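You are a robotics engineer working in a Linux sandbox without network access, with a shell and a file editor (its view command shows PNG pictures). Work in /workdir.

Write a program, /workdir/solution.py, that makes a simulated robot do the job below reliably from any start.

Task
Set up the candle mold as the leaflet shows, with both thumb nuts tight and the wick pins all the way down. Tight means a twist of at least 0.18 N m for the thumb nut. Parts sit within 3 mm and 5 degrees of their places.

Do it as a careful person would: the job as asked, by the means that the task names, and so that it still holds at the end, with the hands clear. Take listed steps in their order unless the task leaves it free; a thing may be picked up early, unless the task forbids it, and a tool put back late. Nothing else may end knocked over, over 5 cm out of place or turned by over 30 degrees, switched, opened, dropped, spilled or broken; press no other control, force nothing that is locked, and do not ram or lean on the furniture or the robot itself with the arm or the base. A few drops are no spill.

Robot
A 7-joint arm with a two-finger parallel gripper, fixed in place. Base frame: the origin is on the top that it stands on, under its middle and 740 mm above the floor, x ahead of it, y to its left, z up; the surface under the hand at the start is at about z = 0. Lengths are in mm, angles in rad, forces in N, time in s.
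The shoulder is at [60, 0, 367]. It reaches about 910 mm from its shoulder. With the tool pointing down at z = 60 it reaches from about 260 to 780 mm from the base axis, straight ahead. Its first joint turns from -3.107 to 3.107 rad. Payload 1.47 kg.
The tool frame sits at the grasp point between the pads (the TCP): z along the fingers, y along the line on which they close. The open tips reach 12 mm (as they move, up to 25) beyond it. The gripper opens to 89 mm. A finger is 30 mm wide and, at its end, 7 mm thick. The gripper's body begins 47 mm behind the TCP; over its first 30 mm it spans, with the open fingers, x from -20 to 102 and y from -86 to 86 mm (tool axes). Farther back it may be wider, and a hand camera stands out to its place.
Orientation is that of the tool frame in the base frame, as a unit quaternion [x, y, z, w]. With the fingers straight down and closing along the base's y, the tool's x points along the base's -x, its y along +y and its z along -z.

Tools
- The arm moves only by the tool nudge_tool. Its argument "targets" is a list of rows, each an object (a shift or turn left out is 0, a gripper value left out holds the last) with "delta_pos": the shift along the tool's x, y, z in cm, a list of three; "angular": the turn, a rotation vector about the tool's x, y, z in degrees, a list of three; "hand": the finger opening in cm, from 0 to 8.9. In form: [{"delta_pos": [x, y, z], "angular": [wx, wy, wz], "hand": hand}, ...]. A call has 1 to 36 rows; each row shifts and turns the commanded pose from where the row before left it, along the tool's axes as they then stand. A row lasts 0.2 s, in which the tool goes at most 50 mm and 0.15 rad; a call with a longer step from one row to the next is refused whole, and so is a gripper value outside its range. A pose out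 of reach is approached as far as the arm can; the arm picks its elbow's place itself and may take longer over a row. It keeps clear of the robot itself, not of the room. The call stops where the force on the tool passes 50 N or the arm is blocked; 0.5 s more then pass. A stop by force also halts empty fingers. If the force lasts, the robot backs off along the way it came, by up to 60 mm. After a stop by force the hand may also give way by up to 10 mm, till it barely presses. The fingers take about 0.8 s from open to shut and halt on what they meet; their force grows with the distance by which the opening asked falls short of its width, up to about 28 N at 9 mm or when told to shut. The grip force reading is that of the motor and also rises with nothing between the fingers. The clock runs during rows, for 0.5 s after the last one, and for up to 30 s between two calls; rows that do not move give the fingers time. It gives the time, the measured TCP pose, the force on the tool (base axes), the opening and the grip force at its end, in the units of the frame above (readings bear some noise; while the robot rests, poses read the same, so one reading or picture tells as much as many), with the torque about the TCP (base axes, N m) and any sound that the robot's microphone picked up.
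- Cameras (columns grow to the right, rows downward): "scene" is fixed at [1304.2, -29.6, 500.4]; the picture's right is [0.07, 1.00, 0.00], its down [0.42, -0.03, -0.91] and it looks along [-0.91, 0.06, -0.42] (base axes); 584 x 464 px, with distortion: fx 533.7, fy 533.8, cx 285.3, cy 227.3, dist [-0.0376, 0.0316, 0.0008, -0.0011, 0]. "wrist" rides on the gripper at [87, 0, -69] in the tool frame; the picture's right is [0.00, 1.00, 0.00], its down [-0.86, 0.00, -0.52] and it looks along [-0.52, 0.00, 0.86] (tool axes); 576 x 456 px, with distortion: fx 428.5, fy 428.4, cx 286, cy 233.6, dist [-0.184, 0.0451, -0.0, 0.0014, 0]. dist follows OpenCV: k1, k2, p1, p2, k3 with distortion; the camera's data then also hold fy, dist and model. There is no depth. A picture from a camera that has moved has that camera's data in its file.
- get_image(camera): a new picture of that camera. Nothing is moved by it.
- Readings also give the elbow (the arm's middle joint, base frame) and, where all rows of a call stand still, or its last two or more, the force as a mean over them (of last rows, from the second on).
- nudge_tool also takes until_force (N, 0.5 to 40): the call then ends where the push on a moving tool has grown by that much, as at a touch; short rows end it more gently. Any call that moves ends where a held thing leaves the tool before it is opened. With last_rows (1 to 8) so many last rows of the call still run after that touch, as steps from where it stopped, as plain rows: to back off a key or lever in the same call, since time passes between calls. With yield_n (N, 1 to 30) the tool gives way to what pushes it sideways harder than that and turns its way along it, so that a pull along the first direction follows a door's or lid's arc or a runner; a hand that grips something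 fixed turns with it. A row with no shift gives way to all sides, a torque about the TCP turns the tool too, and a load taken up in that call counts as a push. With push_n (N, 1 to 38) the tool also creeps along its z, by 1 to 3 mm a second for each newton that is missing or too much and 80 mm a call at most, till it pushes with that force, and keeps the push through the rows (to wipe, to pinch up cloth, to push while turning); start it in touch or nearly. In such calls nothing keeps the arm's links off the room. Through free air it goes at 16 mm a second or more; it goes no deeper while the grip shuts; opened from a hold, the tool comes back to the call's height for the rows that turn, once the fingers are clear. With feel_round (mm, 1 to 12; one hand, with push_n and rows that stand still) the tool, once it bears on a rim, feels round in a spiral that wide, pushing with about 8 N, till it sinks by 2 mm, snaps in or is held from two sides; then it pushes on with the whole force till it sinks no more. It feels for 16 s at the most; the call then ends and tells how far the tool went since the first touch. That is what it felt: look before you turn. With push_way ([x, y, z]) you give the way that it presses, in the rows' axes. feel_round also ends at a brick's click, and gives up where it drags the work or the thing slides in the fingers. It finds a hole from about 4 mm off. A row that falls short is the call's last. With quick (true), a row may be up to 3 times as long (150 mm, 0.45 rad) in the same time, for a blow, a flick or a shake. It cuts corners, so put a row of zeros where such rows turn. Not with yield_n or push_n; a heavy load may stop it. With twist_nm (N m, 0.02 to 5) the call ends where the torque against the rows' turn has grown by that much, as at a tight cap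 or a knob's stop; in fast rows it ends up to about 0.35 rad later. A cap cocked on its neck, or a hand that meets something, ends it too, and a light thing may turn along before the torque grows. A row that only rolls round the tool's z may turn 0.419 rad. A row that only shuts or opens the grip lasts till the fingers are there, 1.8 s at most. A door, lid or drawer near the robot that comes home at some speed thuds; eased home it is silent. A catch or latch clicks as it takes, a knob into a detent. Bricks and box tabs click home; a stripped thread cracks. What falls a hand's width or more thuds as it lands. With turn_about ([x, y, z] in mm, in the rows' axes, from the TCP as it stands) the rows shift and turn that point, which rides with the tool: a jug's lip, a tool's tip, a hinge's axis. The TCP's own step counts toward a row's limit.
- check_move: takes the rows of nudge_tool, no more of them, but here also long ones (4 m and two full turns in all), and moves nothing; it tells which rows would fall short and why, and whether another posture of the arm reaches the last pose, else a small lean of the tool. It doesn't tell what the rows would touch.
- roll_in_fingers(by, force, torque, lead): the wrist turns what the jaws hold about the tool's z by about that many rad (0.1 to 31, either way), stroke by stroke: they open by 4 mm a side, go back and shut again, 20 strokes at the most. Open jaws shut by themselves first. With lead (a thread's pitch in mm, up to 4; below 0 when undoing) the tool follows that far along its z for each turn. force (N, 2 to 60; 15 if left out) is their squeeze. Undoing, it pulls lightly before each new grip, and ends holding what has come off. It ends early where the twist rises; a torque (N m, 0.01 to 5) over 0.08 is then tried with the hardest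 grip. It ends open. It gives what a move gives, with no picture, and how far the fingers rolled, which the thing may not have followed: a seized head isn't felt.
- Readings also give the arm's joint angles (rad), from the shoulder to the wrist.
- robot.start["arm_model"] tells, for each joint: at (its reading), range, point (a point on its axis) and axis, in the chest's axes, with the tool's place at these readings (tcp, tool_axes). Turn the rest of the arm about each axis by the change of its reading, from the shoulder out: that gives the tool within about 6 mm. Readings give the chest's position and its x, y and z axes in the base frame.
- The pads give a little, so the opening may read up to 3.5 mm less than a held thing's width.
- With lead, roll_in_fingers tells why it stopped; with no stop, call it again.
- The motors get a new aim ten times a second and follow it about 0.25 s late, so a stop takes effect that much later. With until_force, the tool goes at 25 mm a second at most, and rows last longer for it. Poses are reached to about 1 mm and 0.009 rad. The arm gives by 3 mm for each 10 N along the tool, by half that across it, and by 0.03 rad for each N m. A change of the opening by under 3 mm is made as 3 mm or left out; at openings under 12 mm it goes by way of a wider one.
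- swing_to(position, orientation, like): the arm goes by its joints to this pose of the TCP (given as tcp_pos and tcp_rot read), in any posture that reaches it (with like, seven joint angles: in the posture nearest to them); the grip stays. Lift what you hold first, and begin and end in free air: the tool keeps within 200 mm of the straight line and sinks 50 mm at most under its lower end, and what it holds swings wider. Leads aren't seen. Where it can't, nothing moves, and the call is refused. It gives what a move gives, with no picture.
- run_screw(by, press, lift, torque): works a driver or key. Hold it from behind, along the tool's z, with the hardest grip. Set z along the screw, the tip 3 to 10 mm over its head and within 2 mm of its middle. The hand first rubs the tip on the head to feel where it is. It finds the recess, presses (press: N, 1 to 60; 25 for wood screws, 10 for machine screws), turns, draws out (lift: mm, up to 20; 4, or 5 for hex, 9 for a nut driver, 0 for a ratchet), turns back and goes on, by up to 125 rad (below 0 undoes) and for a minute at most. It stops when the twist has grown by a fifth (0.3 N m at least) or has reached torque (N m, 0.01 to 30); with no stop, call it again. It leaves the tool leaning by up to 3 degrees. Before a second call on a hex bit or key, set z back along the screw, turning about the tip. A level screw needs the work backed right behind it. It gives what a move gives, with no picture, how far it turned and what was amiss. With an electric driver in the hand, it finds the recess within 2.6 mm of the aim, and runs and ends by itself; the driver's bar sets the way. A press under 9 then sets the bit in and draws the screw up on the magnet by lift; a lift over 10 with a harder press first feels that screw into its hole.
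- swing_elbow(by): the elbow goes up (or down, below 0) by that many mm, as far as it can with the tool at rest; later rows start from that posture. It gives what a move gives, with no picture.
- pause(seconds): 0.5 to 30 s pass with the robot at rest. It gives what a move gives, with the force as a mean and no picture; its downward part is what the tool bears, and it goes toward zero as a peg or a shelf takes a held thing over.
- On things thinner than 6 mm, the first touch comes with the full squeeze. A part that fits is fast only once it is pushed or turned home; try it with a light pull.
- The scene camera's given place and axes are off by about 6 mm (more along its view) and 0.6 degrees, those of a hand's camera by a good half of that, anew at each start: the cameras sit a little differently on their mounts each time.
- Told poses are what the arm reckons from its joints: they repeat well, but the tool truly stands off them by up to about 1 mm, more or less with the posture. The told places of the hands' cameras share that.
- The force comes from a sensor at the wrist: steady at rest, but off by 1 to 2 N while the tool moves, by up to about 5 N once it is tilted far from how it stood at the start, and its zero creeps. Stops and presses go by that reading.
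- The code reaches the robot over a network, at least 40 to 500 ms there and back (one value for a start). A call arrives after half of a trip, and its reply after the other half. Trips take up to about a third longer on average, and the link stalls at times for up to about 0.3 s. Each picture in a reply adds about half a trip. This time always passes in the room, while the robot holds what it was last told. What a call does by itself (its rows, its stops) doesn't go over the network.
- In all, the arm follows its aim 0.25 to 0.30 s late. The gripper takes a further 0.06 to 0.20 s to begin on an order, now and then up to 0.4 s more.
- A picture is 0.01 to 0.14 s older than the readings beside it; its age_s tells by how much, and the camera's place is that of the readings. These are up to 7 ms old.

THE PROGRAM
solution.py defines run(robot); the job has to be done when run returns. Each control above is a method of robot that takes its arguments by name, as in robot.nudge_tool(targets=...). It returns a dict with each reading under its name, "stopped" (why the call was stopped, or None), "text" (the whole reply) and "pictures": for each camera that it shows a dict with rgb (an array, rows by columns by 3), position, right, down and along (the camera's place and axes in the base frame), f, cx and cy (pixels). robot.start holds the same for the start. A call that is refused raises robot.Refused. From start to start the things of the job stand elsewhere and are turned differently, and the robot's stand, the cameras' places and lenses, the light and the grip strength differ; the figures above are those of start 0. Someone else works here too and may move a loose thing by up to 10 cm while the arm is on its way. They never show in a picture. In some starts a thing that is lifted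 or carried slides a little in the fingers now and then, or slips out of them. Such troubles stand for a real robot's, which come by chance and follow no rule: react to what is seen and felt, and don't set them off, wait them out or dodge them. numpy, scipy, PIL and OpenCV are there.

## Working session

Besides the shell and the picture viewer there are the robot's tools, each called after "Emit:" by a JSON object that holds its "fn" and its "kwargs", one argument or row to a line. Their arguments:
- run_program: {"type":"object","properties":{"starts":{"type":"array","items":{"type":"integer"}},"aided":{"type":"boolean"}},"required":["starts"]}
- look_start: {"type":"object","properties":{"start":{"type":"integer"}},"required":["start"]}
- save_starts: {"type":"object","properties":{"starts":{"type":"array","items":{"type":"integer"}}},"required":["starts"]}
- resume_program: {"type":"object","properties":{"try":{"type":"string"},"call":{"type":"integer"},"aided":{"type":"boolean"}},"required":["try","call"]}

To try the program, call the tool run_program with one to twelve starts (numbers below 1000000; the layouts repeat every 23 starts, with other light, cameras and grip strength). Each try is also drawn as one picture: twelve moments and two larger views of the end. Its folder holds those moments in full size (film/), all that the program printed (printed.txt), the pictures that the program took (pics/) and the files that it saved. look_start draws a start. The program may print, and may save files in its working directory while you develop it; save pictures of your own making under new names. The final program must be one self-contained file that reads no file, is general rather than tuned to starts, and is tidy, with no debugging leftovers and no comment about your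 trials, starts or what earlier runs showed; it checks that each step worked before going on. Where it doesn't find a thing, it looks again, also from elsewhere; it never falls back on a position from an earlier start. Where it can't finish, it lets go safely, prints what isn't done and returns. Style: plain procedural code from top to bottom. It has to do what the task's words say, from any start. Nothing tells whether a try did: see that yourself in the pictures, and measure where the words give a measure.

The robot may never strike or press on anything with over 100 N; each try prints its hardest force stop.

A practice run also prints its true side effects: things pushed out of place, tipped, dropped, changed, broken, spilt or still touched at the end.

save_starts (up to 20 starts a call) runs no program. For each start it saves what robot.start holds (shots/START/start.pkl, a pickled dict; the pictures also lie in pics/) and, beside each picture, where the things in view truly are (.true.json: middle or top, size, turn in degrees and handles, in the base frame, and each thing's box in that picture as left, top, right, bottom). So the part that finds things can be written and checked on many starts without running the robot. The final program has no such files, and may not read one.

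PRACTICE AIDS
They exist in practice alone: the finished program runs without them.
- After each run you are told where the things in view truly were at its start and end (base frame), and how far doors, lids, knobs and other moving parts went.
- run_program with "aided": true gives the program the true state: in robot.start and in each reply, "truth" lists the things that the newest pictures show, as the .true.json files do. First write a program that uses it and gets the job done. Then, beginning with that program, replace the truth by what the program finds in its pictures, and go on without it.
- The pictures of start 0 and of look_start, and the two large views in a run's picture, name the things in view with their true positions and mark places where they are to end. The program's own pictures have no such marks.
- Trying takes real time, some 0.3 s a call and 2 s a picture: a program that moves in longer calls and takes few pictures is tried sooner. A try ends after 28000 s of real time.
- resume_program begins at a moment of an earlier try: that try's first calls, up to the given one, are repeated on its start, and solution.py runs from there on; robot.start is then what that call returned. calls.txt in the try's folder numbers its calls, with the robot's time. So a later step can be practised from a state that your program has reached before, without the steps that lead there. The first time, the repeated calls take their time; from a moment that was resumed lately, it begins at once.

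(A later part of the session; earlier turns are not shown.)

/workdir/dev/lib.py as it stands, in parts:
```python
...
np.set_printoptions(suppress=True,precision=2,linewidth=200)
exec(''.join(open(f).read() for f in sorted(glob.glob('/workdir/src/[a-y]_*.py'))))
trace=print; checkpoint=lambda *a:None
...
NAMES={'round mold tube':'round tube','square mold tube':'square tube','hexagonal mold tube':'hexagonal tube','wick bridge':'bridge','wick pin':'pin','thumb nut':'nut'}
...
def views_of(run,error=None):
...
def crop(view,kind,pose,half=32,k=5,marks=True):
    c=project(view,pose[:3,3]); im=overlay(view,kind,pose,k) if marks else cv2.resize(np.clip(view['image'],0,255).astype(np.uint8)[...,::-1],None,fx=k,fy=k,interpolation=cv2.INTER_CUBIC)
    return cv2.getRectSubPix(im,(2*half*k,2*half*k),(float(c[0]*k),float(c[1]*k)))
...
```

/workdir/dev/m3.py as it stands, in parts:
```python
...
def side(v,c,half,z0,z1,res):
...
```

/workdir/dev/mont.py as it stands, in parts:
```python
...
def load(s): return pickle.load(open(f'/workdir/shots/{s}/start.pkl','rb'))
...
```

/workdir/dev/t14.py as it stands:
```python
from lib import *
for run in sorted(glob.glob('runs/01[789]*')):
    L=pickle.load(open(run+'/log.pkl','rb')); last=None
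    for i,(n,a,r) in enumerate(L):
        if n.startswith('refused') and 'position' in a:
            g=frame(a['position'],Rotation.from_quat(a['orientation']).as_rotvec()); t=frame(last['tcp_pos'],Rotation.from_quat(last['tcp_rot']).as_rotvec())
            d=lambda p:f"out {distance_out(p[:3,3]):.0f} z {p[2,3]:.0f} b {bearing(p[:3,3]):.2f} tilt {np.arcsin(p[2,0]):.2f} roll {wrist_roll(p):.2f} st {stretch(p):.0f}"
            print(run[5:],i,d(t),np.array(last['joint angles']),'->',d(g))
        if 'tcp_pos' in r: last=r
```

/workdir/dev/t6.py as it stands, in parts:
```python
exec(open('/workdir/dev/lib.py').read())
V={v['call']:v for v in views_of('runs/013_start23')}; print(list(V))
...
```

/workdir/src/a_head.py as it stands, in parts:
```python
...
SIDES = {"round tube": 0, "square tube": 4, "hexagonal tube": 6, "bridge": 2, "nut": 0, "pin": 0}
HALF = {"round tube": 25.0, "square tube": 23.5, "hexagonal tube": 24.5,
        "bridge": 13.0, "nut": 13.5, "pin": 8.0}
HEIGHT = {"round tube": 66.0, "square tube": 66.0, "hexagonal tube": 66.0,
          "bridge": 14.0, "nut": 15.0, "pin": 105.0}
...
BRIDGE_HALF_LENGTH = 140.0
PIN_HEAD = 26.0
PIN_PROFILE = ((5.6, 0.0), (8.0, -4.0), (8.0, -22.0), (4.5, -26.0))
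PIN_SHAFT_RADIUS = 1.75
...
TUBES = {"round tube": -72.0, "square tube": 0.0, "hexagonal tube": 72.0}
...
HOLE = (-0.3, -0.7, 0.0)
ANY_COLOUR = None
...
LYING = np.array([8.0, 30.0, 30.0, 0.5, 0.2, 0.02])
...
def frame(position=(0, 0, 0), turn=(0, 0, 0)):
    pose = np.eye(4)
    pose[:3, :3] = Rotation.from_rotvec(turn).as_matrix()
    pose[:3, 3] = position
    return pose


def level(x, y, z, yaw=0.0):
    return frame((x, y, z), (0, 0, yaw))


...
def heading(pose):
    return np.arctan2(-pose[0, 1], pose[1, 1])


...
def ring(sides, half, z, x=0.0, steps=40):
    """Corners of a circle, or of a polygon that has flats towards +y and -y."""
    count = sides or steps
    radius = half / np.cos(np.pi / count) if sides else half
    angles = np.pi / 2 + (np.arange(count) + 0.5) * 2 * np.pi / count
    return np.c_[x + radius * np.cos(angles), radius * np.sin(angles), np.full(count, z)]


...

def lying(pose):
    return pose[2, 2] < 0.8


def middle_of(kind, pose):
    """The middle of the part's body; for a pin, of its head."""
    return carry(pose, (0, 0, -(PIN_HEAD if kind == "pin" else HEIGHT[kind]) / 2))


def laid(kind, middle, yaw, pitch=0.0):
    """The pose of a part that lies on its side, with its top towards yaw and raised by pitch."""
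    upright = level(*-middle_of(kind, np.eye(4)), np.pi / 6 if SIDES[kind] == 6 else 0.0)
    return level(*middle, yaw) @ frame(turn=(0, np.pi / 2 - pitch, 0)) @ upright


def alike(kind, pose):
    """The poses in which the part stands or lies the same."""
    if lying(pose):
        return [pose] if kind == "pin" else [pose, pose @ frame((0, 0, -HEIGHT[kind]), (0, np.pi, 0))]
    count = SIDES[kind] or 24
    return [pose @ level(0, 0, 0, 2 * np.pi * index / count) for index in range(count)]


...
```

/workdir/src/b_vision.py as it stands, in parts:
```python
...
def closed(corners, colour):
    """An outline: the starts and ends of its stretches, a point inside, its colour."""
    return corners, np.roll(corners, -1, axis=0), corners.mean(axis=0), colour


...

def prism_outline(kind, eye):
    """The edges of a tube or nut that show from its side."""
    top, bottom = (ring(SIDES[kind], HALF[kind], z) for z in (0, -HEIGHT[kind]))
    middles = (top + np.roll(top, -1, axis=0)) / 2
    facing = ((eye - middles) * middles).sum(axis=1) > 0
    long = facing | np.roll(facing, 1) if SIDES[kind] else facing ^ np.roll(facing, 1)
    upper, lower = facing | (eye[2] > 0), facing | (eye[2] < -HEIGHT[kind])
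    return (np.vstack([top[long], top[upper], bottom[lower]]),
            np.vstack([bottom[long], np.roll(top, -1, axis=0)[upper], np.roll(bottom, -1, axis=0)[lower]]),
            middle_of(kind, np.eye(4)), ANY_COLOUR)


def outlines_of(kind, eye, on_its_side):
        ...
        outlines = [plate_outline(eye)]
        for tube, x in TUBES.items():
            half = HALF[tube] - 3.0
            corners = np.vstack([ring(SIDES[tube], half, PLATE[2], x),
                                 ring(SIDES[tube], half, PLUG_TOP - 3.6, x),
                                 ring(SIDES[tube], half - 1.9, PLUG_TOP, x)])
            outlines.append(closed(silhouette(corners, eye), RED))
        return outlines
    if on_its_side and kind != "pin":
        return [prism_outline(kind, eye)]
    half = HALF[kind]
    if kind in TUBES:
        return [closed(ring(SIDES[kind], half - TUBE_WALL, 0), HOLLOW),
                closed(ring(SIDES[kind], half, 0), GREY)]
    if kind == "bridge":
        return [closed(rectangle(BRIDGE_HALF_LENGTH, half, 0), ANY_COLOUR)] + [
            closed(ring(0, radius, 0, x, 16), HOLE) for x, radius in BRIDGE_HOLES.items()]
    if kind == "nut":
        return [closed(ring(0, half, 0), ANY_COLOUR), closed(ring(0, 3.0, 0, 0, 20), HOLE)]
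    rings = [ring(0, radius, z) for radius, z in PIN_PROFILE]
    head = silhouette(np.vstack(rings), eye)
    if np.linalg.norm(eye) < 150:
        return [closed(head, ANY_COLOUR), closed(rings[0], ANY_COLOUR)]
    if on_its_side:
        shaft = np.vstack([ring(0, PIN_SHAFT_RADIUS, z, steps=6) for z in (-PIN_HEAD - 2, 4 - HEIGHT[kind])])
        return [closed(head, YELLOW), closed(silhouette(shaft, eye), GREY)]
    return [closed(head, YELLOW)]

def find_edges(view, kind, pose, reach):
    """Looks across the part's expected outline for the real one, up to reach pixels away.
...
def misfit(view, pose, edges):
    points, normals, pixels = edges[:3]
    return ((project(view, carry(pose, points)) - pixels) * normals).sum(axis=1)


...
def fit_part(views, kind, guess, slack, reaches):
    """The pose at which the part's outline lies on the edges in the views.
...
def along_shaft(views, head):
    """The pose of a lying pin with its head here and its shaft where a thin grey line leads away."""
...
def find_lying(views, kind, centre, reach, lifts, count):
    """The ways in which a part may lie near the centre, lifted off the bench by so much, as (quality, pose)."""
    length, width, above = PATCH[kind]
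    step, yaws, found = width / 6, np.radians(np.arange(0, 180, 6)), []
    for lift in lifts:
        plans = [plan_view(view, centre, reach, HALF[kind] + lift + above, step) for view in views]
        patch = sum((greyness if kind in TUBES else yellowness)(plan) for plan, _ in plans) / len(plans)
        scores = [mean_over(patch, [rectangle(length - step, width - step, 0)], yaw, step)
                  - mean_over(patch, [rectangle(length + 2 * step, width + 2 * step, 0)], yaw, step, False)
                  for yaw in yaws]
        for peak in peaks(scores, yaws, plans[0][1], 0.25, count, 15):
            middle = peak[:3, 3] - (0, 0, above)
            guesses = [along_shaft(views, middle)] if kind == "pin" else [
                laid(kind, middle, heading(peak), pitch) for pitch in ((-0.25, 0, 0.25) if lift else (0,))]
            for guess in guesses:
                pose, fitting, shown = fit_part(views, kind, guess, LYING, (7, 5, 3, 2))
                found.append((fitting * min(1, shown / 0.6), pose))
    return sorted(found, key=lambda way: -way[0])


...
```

```bash
cd /workdir && grep -A40 '== 10' runs/020_start29/trace.txt | cut -c1-220 | head -50; for s in 15 22 27; do echo; echo $s; grep -B3 -A12 '!! a .* was stopped' runs/020_start$s/trace.txt | cut -c1-200; done
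```

```text
[346] == 10 t 890.30
[349]   confirm third pin [ 0. -0. -0.] 0.00 fit 0.00 1.00
[380]   found third pin [267.7  304.43] -21.65
[380]   plan third pin inf
[380]   plan third pin inf
[380] !! there is no room to grip the third pin
[381]   plan third pin inf
[381]   plan third pin inf
[381] !! there is no room to grip the third pin
[382]   plan third pin inf
[382]   plan third pin inf
[382] !! there is no room to grip the third pin
[383]   plan third pin inf
[383]   plan third pin inf
[383] !! there is no room to grip the third pin
[384]   plan third pin inf
[384]   plan third pin inf
[384] !! there is no room to grip the third pin
[385]   plan third pin inf
[385]   plan third pin inf
[385] !! there is no room to grip the third pin

15
[73]   check every row is in reach
[74]   seen [-0.53 -0.    0.  ] [-0.  0. -0.]
[79]   gripped 46.70 moved [0.4  0.2  0.73] off [ 1.17  0.   -0.11] fit 0.98
[81] !! a move was stopped: stopped in row 4: the held thing left the tool; the commanded pose is now the measured one
[85]   confirm square tube [1.12 0.61 0.  ] -0.53 fit 0.17 1.00
[98]   found square tube [356.62 688.14] 50.37
[98]   found hexagonal tube [113.39 760.49] 10.73
[98]   found first nut [  3.47 427.52] 0.00
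[98]   found second nut [328.11 398.69] 0.00
[98]   found bridge [ 98.23 400.56] -89.64
[98]   found first pin [285.54 146.89] -21.89
[98]   found second pin [284.35 201.48] 25.67
[98]   found third pin [285.37 254.86] -14.17
[98]   plan square tube 1.00 tilt 0.30 at [-1.94  0.   -6.54] rolls 0.29 -0.36
[101]   check every row is in reach
[102]   seen [-0.46 -0.16  0.  ] [0. 0. 0.]

22
[229]   check every row is in reach
[230]   seen [-0.55  0.34  0.  ] [-0.  0.  0.]
[235]   gripped 15.60 moved [-0.99  0.59 -0.11] off [-1.73  0.43 -1.62] fit 0.77
[236] !! a move was stopped: stopped in row 6: the held thing left the tool; the commanded pose is now the measured one
[241]   confirm first pin [0. 0. 0.] -0.00 fit 0.00 1.00
[254]   found first pin [649.47 279.34] -6.75
[254]   found second pin [699.31 283.47] -12.77
[254]   found third pin [753.21 284.59] 16.10
[254]   plan first pin 1.81 tilt 0.00 at [0.   0.   2.99] rolls 0.04 -0.05
[257]   check every row is in reach
[258]   seen [-0.94  0.81 -0.  ] [ 0.  0. -0.]
[263]   gripped 16.00 moved [-0.39  0.29  0.07] off [-0.04  0.14 -1.14] fit 0.66
[268]   in hand 0.79
[270]   peck 0.00 0 True -0.03
[272]   in hand 0.81
[274]   peck 2.50 0 True -0.23

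27
[123]   seen [-0.08 -0.15 -0.  ] [-0. -0. -0.]
[127]   regrip 26.80 -0.31
[131]   gripped 24.80 moved [-0.23  0.27  0.08] off [-0.15  0.58  0.6 ] fit 0.80
[133] !! a move was stopped: stopped in row 1: the held thing left the tool; the commanded pose is now the measured one
[138]   nut at [-0.83  0.47] 4.05 0.25
[151]   found first pin [334.51 203.76] -17.54
[151]   found second pin [333.08 152.26] -17.69
[151]   found first nut [449.13 260.3 ] 4.61
[151]   found second nut [432.69 197.85] -0.57
[151]   found third pin [334.    97.93] 16.88
[151]   plan first nut 0.67 tilt 0.00 at [ 0.    0.   12.32] rolls 0.51 -0.12
[154]   check every row is in reach
[155]   seen [0.2  0.41 0.  ] [-0. -0. -0.]
[159]   regrip 26.80 -0.31
[163]   gripped 24.80 moved [-0.6   0.12  0.33] off [-0.71  0.67  0.45] fit 0.75
[168]   in hand 0.24
```

```bash
cd /workdir && cat dev/mont.py | head -30; cat > dev/t18.py <<'E'
exec(open('/workdir/dev/lib.py').read())
V=views_of(sys.argv[1]); want=[int(a) for a in sys.argv[2:]]
ims=[]
for v in V:
    if v['call']+1 in want or v['call'] in want:
        im=np.clip(v['image'],0,255).astype(np.uint8)[...,::-1].copy(); cv2.putText(im,str(v['call']),(5,20),0,.7,(0,0,255),2); ims.append(im)
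        for t in v['truth'] or []:
            if 'nut' in t['name'] or 'pin' in t['name']: print(v['call'],t['name'],t['centre'],t.get('tilt'),t['yaw'])
while len(ims)%2: ims.append(ims[0]*0)
cv2.imwrite('/workdir/view/a.png',np.vstack([np.hstack(ims[i:i+2]) for i in range(0,len(ims),2)]))
E
python3 dev/t18.py runs/020_start41 182 207 212 223
```

```text
import pickle,numpy as np,cv2,sys
def load(s): return pickle.load(open(f'/workdir/shots/{s}/start.pkl','rb'))
def tile(ims,cols,w=584,h=464):
    rows=(len(ims)+cols-1)//cols
    M=np.zeros((rows*h,cols*w,3),np.uint8)
    for i,im in enumerate(ims):
        M[(i//cols)*h:(i//cols+1)*h,(i%cols)*w:(i%cols+1)*w]=cv2.resize(im,(w,h),interpolation=cv2.INTER_AREA)
    return M
if __name__=='__main__':
  for cam in ['scene','wrist']:
    for k,rg in enumerate([range(0,12),range(12,24)]):
        ims=[]
        for s in rg:
            im=load(s)['pictures'][cam]['rgb'][:,:,::-1].copy()
            cv2.putText(im,str(s),(5,25),0,0.9,(0,255,0),2)
            ims.append(im)
        cv2.imwrite(f'view/m_{cam}{k}.png',tile(ims,4,500,397))
181 wick pin [353.0, -284.0, 59.0] 2 -180.0
181 wick pin [301.0, -283.0, 59.0] 1 -180.0
181 wick pin [248.0, -284.0, 59.0] 1 -180.0
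181 thumb nut [246.0, -399.0, 8.0] 1 164.0
181 thumb nut [725.0, -243.0, 109.0] 0 56.0
206 wick pin [353.0, -284.0, 59.0] 2 -180.0
206 wick pin [301.0, -283.0, 59.0] 1 -180.0
206 wick pin [248.0, -284.0, 59.0] 1 -180.0
206 thumb nut [376.0, -202.0, 8.0] 180 1.0
206 thumb nut [725.0, -243.0, 109.0] 0 56.0
211 wick pin [353.0, -284.0, 59.0] 2 -180.0
211 wick pin [301.0, -283.0, 59.0] 1 -180.0
211 wick pin [248.0, -284.0, 59.0] 1 -180.0
211 thumb nut [376.0, -202.0, 8.0] 180 -5.0
211 thumb nut [725.0, -243.0, 109.0] 0 56.0
222 wick pin [353.0, -284.0, 59.0] 2 -180.0
222 wick pin [301.0, -283.0, 59.0] 1 -180.0
222 wick pin [248.0, -284.0, 59.0] 1 -180.0
222 thumb nut [376.0, -202.0, 8.0] 180 -5.0
222 thumb nut [725.0, -243.0, 109.0] 0 56.0
```

View /workdir/view/a.png

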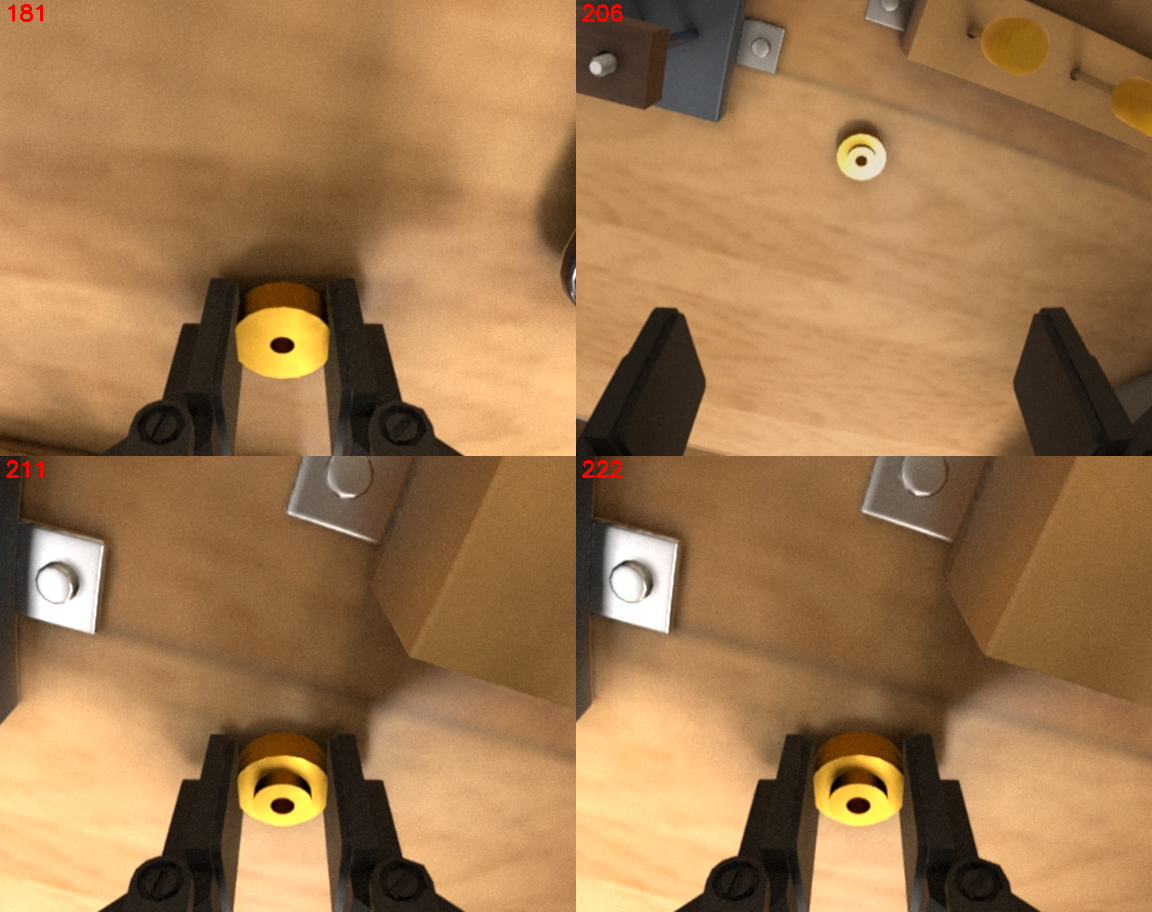

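```bash
cd /workdir && cat > dev/t19.py <<'E'
exec(open('/workdir/dev/lib.py').read())
V={v['call']:v for v in views_of('runs/020_start41')}
v=V[211]; ims=[]
pose=level(376,-202,15,heading(v['tool']))
best=[]
import itertools
for hub,h in itertools.product((7,7.5,8,8.5,9),(4,5,6,7,8)):
    def outlines_of(kind,eye,side): return [closed(ring(0,hub,0),None),closed(ring(0,3.0,0,0,20),HOLE),closed(ring(0,13.5,-h),None)]
    p,f,s=fit_part([v],'nut',pose,np.array([3,3,.01,1e-4,1e-4,1e-4]),(12,6,3,2))
    e=find_edges(v,'nut',p,2); best.append((f,hub,h,p[:3,3],np.abs(misfit(v,p,e)).mean()))
for b in sorted(best,key=lambda b:-b[0])[:6]: print(b)
_,hub,h,c,_=sorted(best,key=lambda b:-b[0])[0]
cv2.imwrite('view/a.png',crop(v,'nut',level(*c),70,5))
E
python3 dev/t19.py; cat > dev/t20.py <<'E'
exec(open('/workdir/dev/lib.py').read())
for s in range(23):
    T=json.load(open(f'/workdir/shots/{s}/pics/000_scene.true.json'))['things']
    print(s,[(t['name'],t['centre'],t['size']) for t in T if t['name'] not in NAMES and t['name']!='leaflet'])
E
python3 dev/t20.py | cut -c1-250; python3 dev/t14.py 2>&1 | head -30
```

```text
(np.float64(0.8416666666666667), 8, 5, array([ 375.17, -201.46,   15.  ]), np.float64(0.6148587078878691))
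(np.float64(0.8), 8.5, 5, array([ 375.1 , -201.39,   15.  ]), np.float64(0.6598838266049412))
(np.float64(0.675), 7.5, 4, array([ 375.37, -202.32,   15.  ]), np.float64(0.8177704103097924))
(np.float64(0.6333333333333333), 9, 5, array([ 375.13, -201.47,   15.  ]), np.float64(0.9670953553558341))
(np.float64(0.625), 7, 5, array([ 375.11, -201.45,   15.  ]), np.float64(0.9220855860549122))
(np.float64(0.6147540983606558), 9, 4, array([ 375.38, -202.3 ,   15.  ]), np.float64(0.9325626225173107))
0 []
1 []
2 []
018_start9 98 out 157 z 195 b 0.45 tilt 0.54 roll -2.40 st 211 [ 0.11 -0.47  0.03  2.89  0.25  1.22 -2.85] -> out 466 z 196 b 0.20 tilt 0.54 roll 0.20 st 277
019_start1 86 out 635 z 190 b 0.65 tilt -0.00 roll -0.06 st 564 [ 0.63  0.7   0.02  1.44 -0.02  1.   -0.05] -> out 332 z 195 b 0.85 tilt 0.85 roll 0.76 st 161
019_start1 127 out 277 z 162 b 0.21 tilt -0.00 roll -0.44 st 205 [-0.48 -0.43  0.82  2.89  0.54  0.62 -0.83] -> out 357 z 163 b 0.84 tilt 1.15 roll -0.17 st 157
019_start13 128 out 666 z 162 b 0.75 tilt -0.00 roll 0.28 st 592 [ 0.78  0.86 -0.04  1.25  0.03  1.03  0.26] -> out 486 z 163 b 1.05 tilt 1.15 roll 0.96 st 341
019_start14 95 out 285 z 190 b 0.51 tilt -0.15 roll -0.01 st 258 [ 0.48 -0.28  0.03  2.74  0.01  0.83 -0.01] -> out 334 z 196 b -0.85 tilt 0.70 roll 0.47 st 138
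019_start14 116 out 332 z 193 b -0.31 tilt -0.00 roll 0.57 st 266 [-0.42 -0.23  0.11  2.71  0.05  0.65  0.54] -> out 334 z 195 b -0.85 tilt 0.85 roll 0.51 st 130
019_start16 53 out 632 z 191 b 1.45 tilt -0.00 roll -0.13 st 561 [ 1.4   0.69  0.06  1.46 -0.04  1.   -0.1 ] -> out 500 z 196 b 1.49 tilt 0.85 roll 0.38 st 282
019_start16 121 out 477 z 164 b 0.97 tilt 0.00 roll -0.01 st 403 [ 0.84  0.28  0.13  2.21 -0.06  0.65  0.03] -> out 478 z 164 b 1.44 tilt 1.15 roll 0.52 st 269
019_start3 53 out 750 z 194 b 1.32 tilt 0.30 roll 0.01 st 607 [ 1.29  0.93  0.04  1.13 -0.04  0.79  0.03] -> out 537 z 196 b 1.36 tilt 1.15 roll 0.33 st 306
019_start5 53 out 735 z 189 b 1.19 tilt 0.15 roll -0.12 st 627 [ 1.17  1.02  0.04  0.93 -0.02  1.05 -0.12] -> out 597 z 195 b 1.29 tilt 1.00 roll 0.44 st 372
019_start5 91 out 648 z 192 b 1.13 tilt -0.00 roll -0.17 st 578 [ 1.1   0.75  0.06  1.35 -0.05  1.04 -0.15] -> out 574 z 196 b 1.59 tilt 0.85 roll 0.76 st 389
019_start8 30 out 462 z 380 b 1.44 tilt 0.00 roll 0.00 st 465 [ 1.18 -0.06  0.26  1.95  0.01  1.24 -0.01] -> out 640 z 400 b 1.92 tilt 0.00 roll 0.00 st 630
019_start8 76 out 635 z 190 b 1.10 tilt -0.00 roll -0.17 st 563 [ 1.07  0.7   0.05  1.44 -0.04  1.   -0.14] -> out 451 z 196 b 0.81 tilt 0.85 roll -0.75 st 269Traceback (most recent call last):
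  File "/workdir/dev/t20.py", line 4, in <module>
    print(s,[(t['name'],t['centre'],t['size']) for t in T if t['name'] not in NAMES and t['name']!='leaflet'])
                                    ~^^^^^^^^
KeyError: 'size'
```

View /workdir/view/a.png

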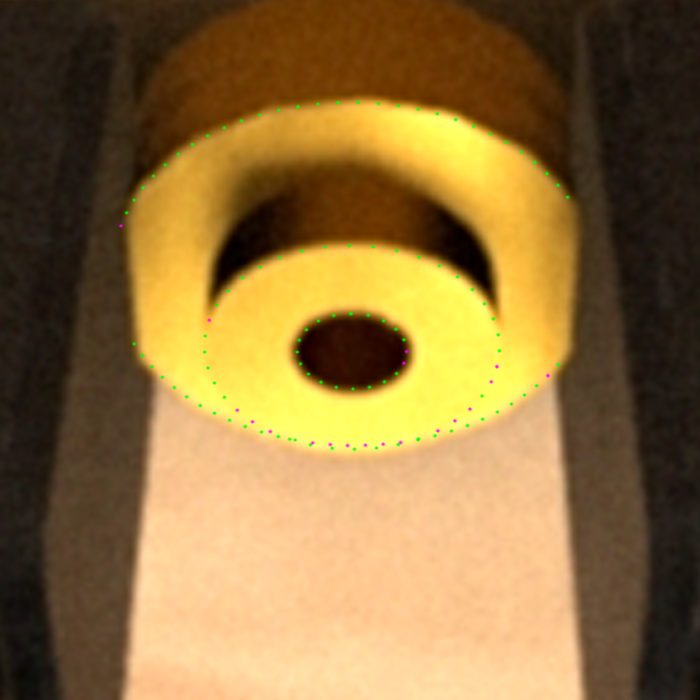

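View /workdir/runs/020_start29/film.png

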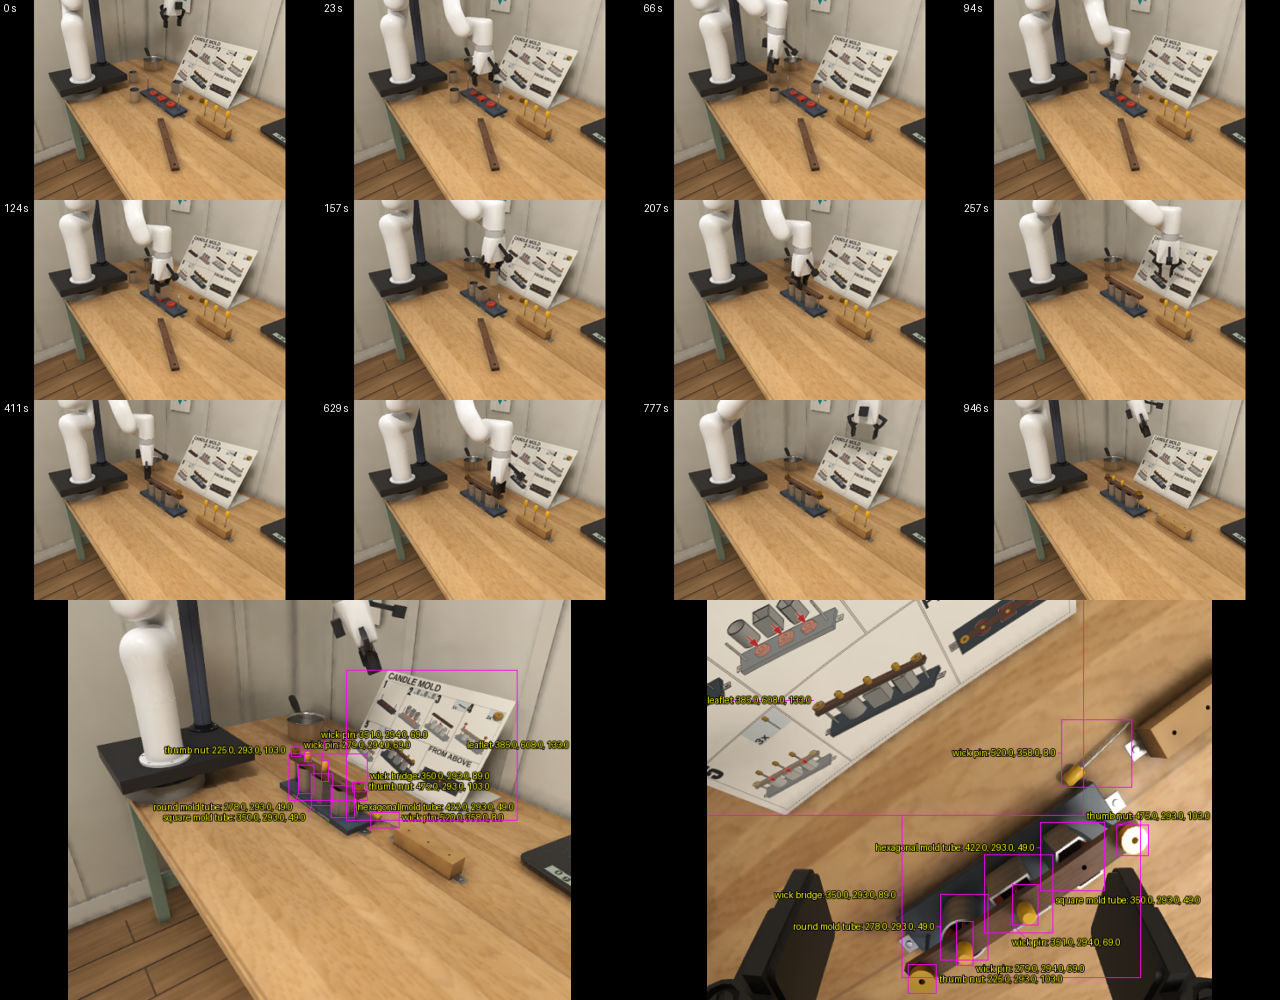

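```bash
cd /workdir && cat dev/t17.py && python3 - <<'E'
import re
def sub(f,a,b,n=1):
    s=open(f).read(); assert s.count(a)>=1,(f,a); assert n!=1 or s.count(a)==1,(f,a,s.count(a)); open(f,'w').write(s.replace(a,b))
A,B,C,D,E_,Y=['src/'+x+'.py' for x in 'a_head b_vision c_motion d_world e_steps y_run'.split()]
sub(A,'PIN_HEAD = 26.0\n','NUT_DISC, NUT_HUB_RADIUS = 10.0, 8.2\nPIN_HEAD = 26.0\n')
sub(A,'''def lying(pose):
    return pose[2, 2] < 0.8
''','''def upright(pose):
    return pose[2, 2] > 0.8


def lying(pose):
    return abs(pose[2, 2]) <= 0.8


def turned_over(kind, pose):
    return pose @ frame((0, 0, -HEIGHT[kind]), (0, np.pi, 0))
''')
sub(A,'''    upright = level(*-middle_of(kind, np.eye(4)), np.pi / 6 if SIDES[kind] == 6 else 0.0)
    return level(*middle, yaw) @ frame(turn=(0, np.pi / 2 - pitch, 0)) @ upright
''','''    centred = level(*-middle_of(kind, np.eye(4)), np.pi / 6 if SIDES[kind] == 6 else 0.0)
    return level(*middle, yaw) @ frame(turn=(0, np.pi / 2 - pitch, 0)) @ centred
''')
sub(A,'''    """The poses in which the part stands or lies the same."""
    if lying(pose):
        return [pose] if kind == "pin" else [pose, pose @ frame((0, 0, -HEIGHT[kind]), (0, np.pi, 0))]
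    count = SIDES[kind] or 24
''','''    """The poses in which the part stands the same."""
    count = 1 if lying(pose) else SIDES[kind] or 24
''')
sub(B,'''def prism_outline(kind, eye):
    """The edges of a tube or nut that show from its side."""
    top, bottom = (ring(SIDES[kind], HALF[kind], z) for z in (0, -HEIGHT[kind]))
    middles = (top + np.roll(top, -1, axis=0)) / 2
    facing = ((eye - middles) * middles).sum(axis=1) > 0
    long = facing | np.roll(facing, 1) if SIDES[kind] else facing ^ np.roll(facing, 1)
    upper, lower = facing | (eye[2] > 0), facing | (eye[2] < -HEIGHT[kind])
    return (np.vstack([top[long], top[upper], bottom[lower]]),
            np.vstack([bottom[long], np.roll(top, -1, axis=0)[upper], np.roll(bottom, -1, axis=0)[lower]]),
            middle_of(kind, np.eye(4)), ANY_COLOUR)
''','''def prism_outline(sides, half, high, low, eye):
    """The edges of a prism or cylinder between two heights that show from its side."""
    top, bottom = ring(sides, half, high), ring(sides, half, low)
    middles = (top + np.roll(top, -1, axis=0)) / 2
    facing = ((eye - middles) * middles)[:, :2].sum(axis=1) > 0
    long = facing | np.roll(facing, 1) if sides else facing ^ np.roll(facing, 1)
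    upper, lower = facing | (eye[2] > high), facing | (eye[2] < low)
    return (np.vstack([top[long], top[upper], bottom[lower]]),
            np.vstack([bottom[long], np.roll(top, -1, axis=0)[upper], np.roll(bottom, -1, axis=0)[lower]]),
            np.array([0, 0, (high + low) / 2]), ANY_COLOUR)


def nut_outlines(eye, on_its_side):
    """A nut is a disc with a hub under it; the disc hides the hub from above."""
    disc, hub, low = HALF["nut"], NUT_HUB_RADIUS, -HEIGHT["nut"]
    if on_its_side:
        outlines = [prism_outline(0, disc, 0, -NUT_DISC, eye)]
        return outlines + [prism_outline(0, hub, -NUT_DISC, low, eye)] * bool(eye[2] < 0)
    if eye[2] < low:
        return [closed(ring(0, disc, -NUT_DISC), ANY_COLOUR), closed(ring(0, hub, low), ANY_COLOUR),
                closed(ring(0, 3.0, low, 0, 20), HOLE)]
    return [closed(ring(0, disc, 0), ANY_COLOUR), closed(ring(0, 3.0, 0, 0, 20), HOLE)]
''')
sub(B,'''    if on_its_side and kind != "pin":
        return [prism_outline(kind, eye)]
    half = HALF[kind]
''','''    half = HALF[kind]
    if kind in TUBES and on_its_side:
        return [prism_outline(SIDES[kind], half, 0, -HEIGHT[kind], eye)]
''')
sub(B,'''        return [closed(ring(0, half, 0), ANY_COLOUR), closed(ring(0, 3.0, 0, 0, 20), HOLE)]
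    rings''','''        return nut_outlines(eye, on_its_side)
    rings''')
sub(B,'''            guesses = [along_shaft(views, middle)] if kind == "pin" else [
                laid(kind, middle, heading(peak), pitch) for pitch in ((-0.25, 0, 0.25) if lift else (0,))]
''','''            guesses = [along_shaft(views, middle)] if kind == "pin" else [
                laid(kind, middle, heading(peak) + turn, pitch) for pitch in ((-0.25, 0, 0.25) if lift else (0,))
                for turn in (np.arange(0, 6, np.pi / 4) if kind == "nut" else (0,))]
''')
E
python3 dev/t17.py 2>&1 | cut -c1-200 | tail -50
```

```text
from lib import *
ims=[]
for run in sorted(glob.glob('runs/019*')):
    V=views_of(run); c0=sorted(int(f.split('_')[-1][:-4]) for f in glob.glob(run+'/job_*.pkl'))[-1]
    V=[v for v in V if v['call']>=c0]; mold=pickle.load(open(run+'/cal.pkl','rb'))[0]
    things=[(int(l[1:l.index(']')]),eval(l[l.index('{'):])) for l in open(run+'/trace.txt') if 'lying' in l]
    for call,t in things:
        kind=NAMES[t['name']]; c=np.array(t['centre'],float)
        if len(sys.argv)>1 and sys.argv[1] not in kind: continue
        close=[v for v in V if call<v['call']<=call+10][:3]
        mid=lambda p:carry(p,(0,0,-HEIGHT[kind]/2))
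        t0=time.time()
        wide=sorted([w for v in V[:4] for w in find_lying([v],kind,mold[:2,3],480,[0],5)],key=lambda w:-w[0])
        t1=time.time()
        good=[w for w in wide if np.linalg.norm(mid(w[1])[:2]-c[:2])<25]; bad=[w for w in wide if np.linalg.norm(mid(w[1])[:2]-c[:2])>=25]
        centre=middle_of(kind,good[0][1]) if good else c
        res=find_lying(close[1:],kind,centre[:2],45,(0,8,16,26,40),1) if len(close)==3 else []
        print(run[9:],kind,c,t['tilt'],'| wide',np.array([w[0] for w in good[:3]]),'false',np.array([w[0] for w in bad[:3]]),f'{t1-t0:.1f}s','| close',*([f'{res[0][0]:.2f}',mid(res[0][1])-c,f'tilt {np.degrees(np.arccos(res[0][1][2,2])):.1f}'] if res else []),f'{time.time()-t1:.1f}s')
        if res:
            for v in close[1:]:
                im=overlay(v,kind,res[0][1],2); p=project(v,c)*2
                ims.append(cv2.getRectSubPix(im,(400,400),(float(p[0]),float(p[1]))))
cv2.imwrite('view/z.png',tile(ims,8,240,240))
start0 round tube [ 377. -157.   25.] 90 | wide [0.94 0.86] false [0.9  0.63 0.54] 2.1s | close 0.81 [-0.85 -1.02  0.54] tilt 90.6 0.9s
start0 square tube [570. 212.  24.] 90 | wide [1.   0.87] false [0.83 0.74 0.6 ] 1.7s | close 0.80 [-0.18 -1.05 -0.16] tilt 90.2 1.0s
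start0 hexagonal tube [402. 206.  25.] 90 | wide [0.91 0.34] false [0.63 0.62 0.53] 2.1s | close 0.99 [-0.67 -1.03  0.14] tilt 90.5 1.1s
start0 pin [689. -76.   8.] 90 | wide [0.92 0.91] false [0.52 0.51 0.45] 7.1s | close 0.53 [-0.69 -0.61  1.  ] tilt 90.6 1.0s
start1 round tube [678.  87.  25.] 90 | wide [0.99 0.99 0.4 ] false [0.9  0.61 0.36] 2.4s | close 0.87 [-2.19  1.26  0.65] tilt 89.4 1.0s
start1 square tube [524. 287.  24.] 90 | wide [0.9  0.68] false [0.79 0.77 0.72] 2.3s | close 0.80 [-1.62 -0.53 -0.05] tilt 90.1 1.0s
start1 pin [ 514. -104.    6.] 86 | wide [0.99 0.84] false [0.59 0.54 0.47] 6.7s | close 0.73 [-1.72  1.07  1.21] tilt 85.8 1.0s
start13 round tube [195. 370.  25.] 90 | wide [0.94] false [0.83 0.76 0.75] 2.3s | close 0.93 [ 0.51 -0.28  0.76] tilt 90.2 0.9s
start13 square tube [627. 201.  24.] 90 | wide [0.82 0.77] false [0.69 0.67 0.57] 1.9s | close 0.84 [ 0.19 -1.09  0.41] tilt 90.1 1.0s
start13 hexagonal tube [467. 417.  25.] 90 | wide [0.87 0.72 0.43] false [0.82 0.58 0.51] 2.2s | close 0.85 [ 0.39 -0.69  0.38] tilt 90.0 1.6s
start13 pin [461.  67.   8.] 90 | wide [1.   0.97 0.94] false [0.46 0.45 0.43] 6.6s | close 0.52 [ 0.46 -1.02  0.55] tilt 90.4 1.0s
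start14 pin [ 669. -260.    6.] 86 | wide [0.94 0.91] false [0.47 0.43 0.36] 6.6s | close 0.37 [-0.48 -1.95  1.4 ] tilt 86.8 0.9s
start16 hexagonal tube [ 56. 437.  25.] 90 | wide [0.94 0.79] false [0.56 0.53 0.44] 3.3s | close 0.83 [ 0.67 -1.12  0.2 ] tilt 89.8 1.1s
start16 pin [269. 458.  25.] 111 | wide [0.91 0.84 0.44] false [0.46 0.45 0.41] 7.0s | close 0.60 [-0.22 -1.36  0.42] tilt 110.7 1.1s
start3 square tube [422. 273.  24.] 90 | wide [0.9  0.34] false [0.65 0.62 0.57] 1.7s | close 0.82 [ 0.54 -1.25 -0.01] tilt 90.1 1.0s
start3 hexagonal tube [408. 501.  25.] 90 | wide [] false [0.76 0.39 0.38] 2.9s | close 0.86 [ 0.81 -0.41  0.17] tilt 90.2 1.0s
start3 pin [ 84. 244.   8.] 90 | wide [0.92 0.83] false [0.64 0.59 0.46] 6.6s | close 0.55 [ 0.44 -0.26  0.69] tilt 90.2 1.0s
start3 nut [219. 675.  13.] 90 | wide [0.99 0.81 0.62] false [0.86 0.78 0.77] 5.4s | close 0.56 [ 4.03 -4.57  1.29] tilt 93.2 7.7s
start5 square tube [423. 418.  24.] 90 | wide [0.97 0.85 0.83] false [0.69 0.66 0.54] 1.7s | close 0.93 [ 0.6  -0.46  0.65] tilt 90.3 0.9s
start5 pin [326. 314.  22.] 107 | wide [0.9  0.84 0.83] false [0.57 0.48 0.48] 6.7s | close 0.60 [ 0.27 -0.79 -0.97] tilt 107.2 1.0s
start8 round tube [143. 600.  25.] 90 | wide [0.75 0.45] false [0.63 0.63 0.55] 2.1s | close 0.81 [-0.75 -0.22  0.23] tilt 90.9 1.1s
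start8 square tube [123. 500.  24.] 90 | wide [1.   0.94 0.78] false [0.65 0.56 0.56] 1.7s | close 0.94 [-0.69  0.5   0.08] tilt 90.3 1.3s
start8 pin [-11. 366.   8.] 90 | wide [0.87] false [0.57 0.45 0.44] 6.6s | close 0.52 [-1.65  0.19  1.82] tilt 90.3 1.0s
```

```bash
cd /workdir && sed -i 's/im=overlay(v,kind,res\[0\]\[1\],2); p=project(v,c)\*2/k=6 if kind=="nut" else 2; im=overlay(v,kind,res[0][1],k); p=project(v,c)*k/; s/tile(ims,8,240,240)/tile(ims,4,400,400)/' dev/t17.py && python3 dev/t17.py nut | cut -c1-200; cp view/z.png view/z1.png;  python3 dev/t17.py pin >/dev/null; python3 - <<'E'
import cv2,numpy as np
a=cv2.imread('/workdir/view/z1.png'); b=cv2.imread('/workdir/view/z.png')
cv2.imwrite('/workdir/view/z.png',np.vstack([a,b[:800]]))
E
```

```text
start3 nut [219. 675.  13.] 90 | wide [0.99 0.81 0.62] false [0.86 0.78 0.77] 5.0s | close 0.56 [ 4.03 -4.57  1.29] tilt 93.2 6.9s
```

View /workdir/view/z.png

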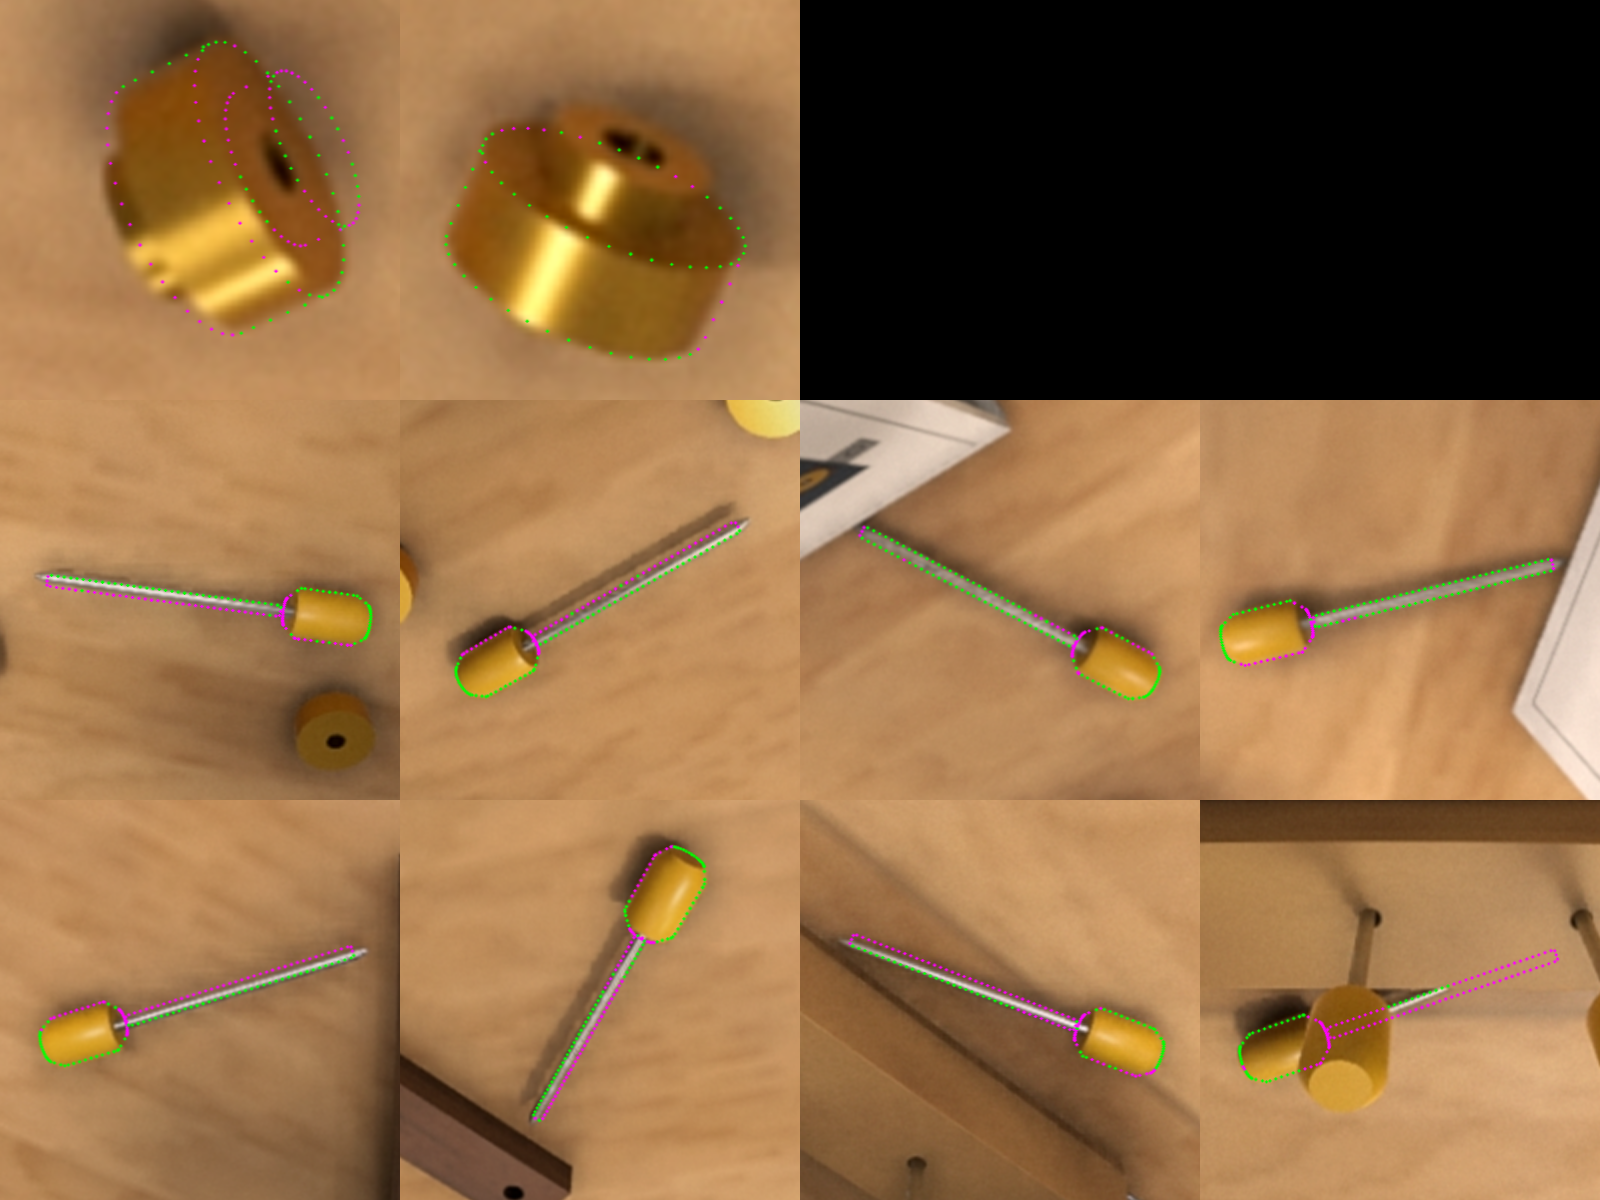

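```bash
cd /workdir && cat > dev/ed.py <<'E'
def sub(f,a,b,n=1):
    s=open(f).read(); assert s.count(a)>=1,(f,a); assert n!=1 or s.count(a)==1,(f,a,s.count(a)); open(f,'w').write(s.replace(a,b))
A,B,C,D,E,Y=['/workdir/src/'+x+'.py' for x in 'a_head b_vision c_motion d_world e_steps y_run'.split()]
E
python3 - <<'X'
exec(open('/workdir/dev/ed.py').read())
s=open(B).read(); a=s.index('def nut_outlines'); b=s.index('def outlines_of')
s=s[:a]+'''def nut_outlines(eye, on_its_side):
    """A nut is a disc with a hub under it; the disc hides the hub from above."""
    below, low = eye[2] < -NUT_DISC, -HEIGHT["nut"]
    outlines = [closed(ring(0, 3.0, low if below else 0, 0, 20), HOLE)]
    for radius, top, bottom in [(HALF["nut"], 0, -NUT_DISC), (NUT_HUB_RADIUS, -NUT_DISC, low)][:1 + below]:
        outlines.append(prism_outline(0, radius, top, bottom, eye) if on_its_side
                        else closed(ring(0, radius, bottom if below else top), ANY_COLOUR))
    return outlines


'''+s[b:]
open(B,'w').write(s)
X
cat > dev/t21.py <<'E'
from lib import *
run='runs/019_start3'
V=views_of(run)
call,t=[(int(l[1:l.index(']')]),eval(l[l.index('{'):])) for l in open(run+'/trace.txt') if 'lying' in l and 'nut' in l][0]
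print(t); c=np.array(t['centre'],float)
close=[v for v in V if call<v['call']<=call+10][:3]
res=[]
for yaw in np.arange(0,6.28,np.pi/8):
    p,f,s=fit_part(close[1:],'nut',laid('nut',c,yaw),LYING,(7,5,3,2)); res.append((f,p))
    print(f'{yaw:.2f} {f:.2f}',middle_of('nut',p)-c,p[:3,2])
p=max(res,key=lambda r:r[0])[1]
for q,pp in find_lying(close[1:],'nut',c[:2],45,(0,8,16,26,40),1)[:5]: print(q,middle_of('nut',pp)-c,pp[:3,2])
cv2.imwrite('view/z.png',np.hstack([crop(v,'nut',p,40,6) for v in close]))
E
cd dev && cd .. && PYTHONPATH=dev python3 dev/t21.py
```

```text
Traceback (most recent call last):
  File "/workdir/dev/t21.py", line 1, in <module>
    from lib import *
  File "/workdir/dev/lib.py", line 2, in <module>
    import numpy as np, cv2
ModuleNotFoundError: No module named 'cv2'
```

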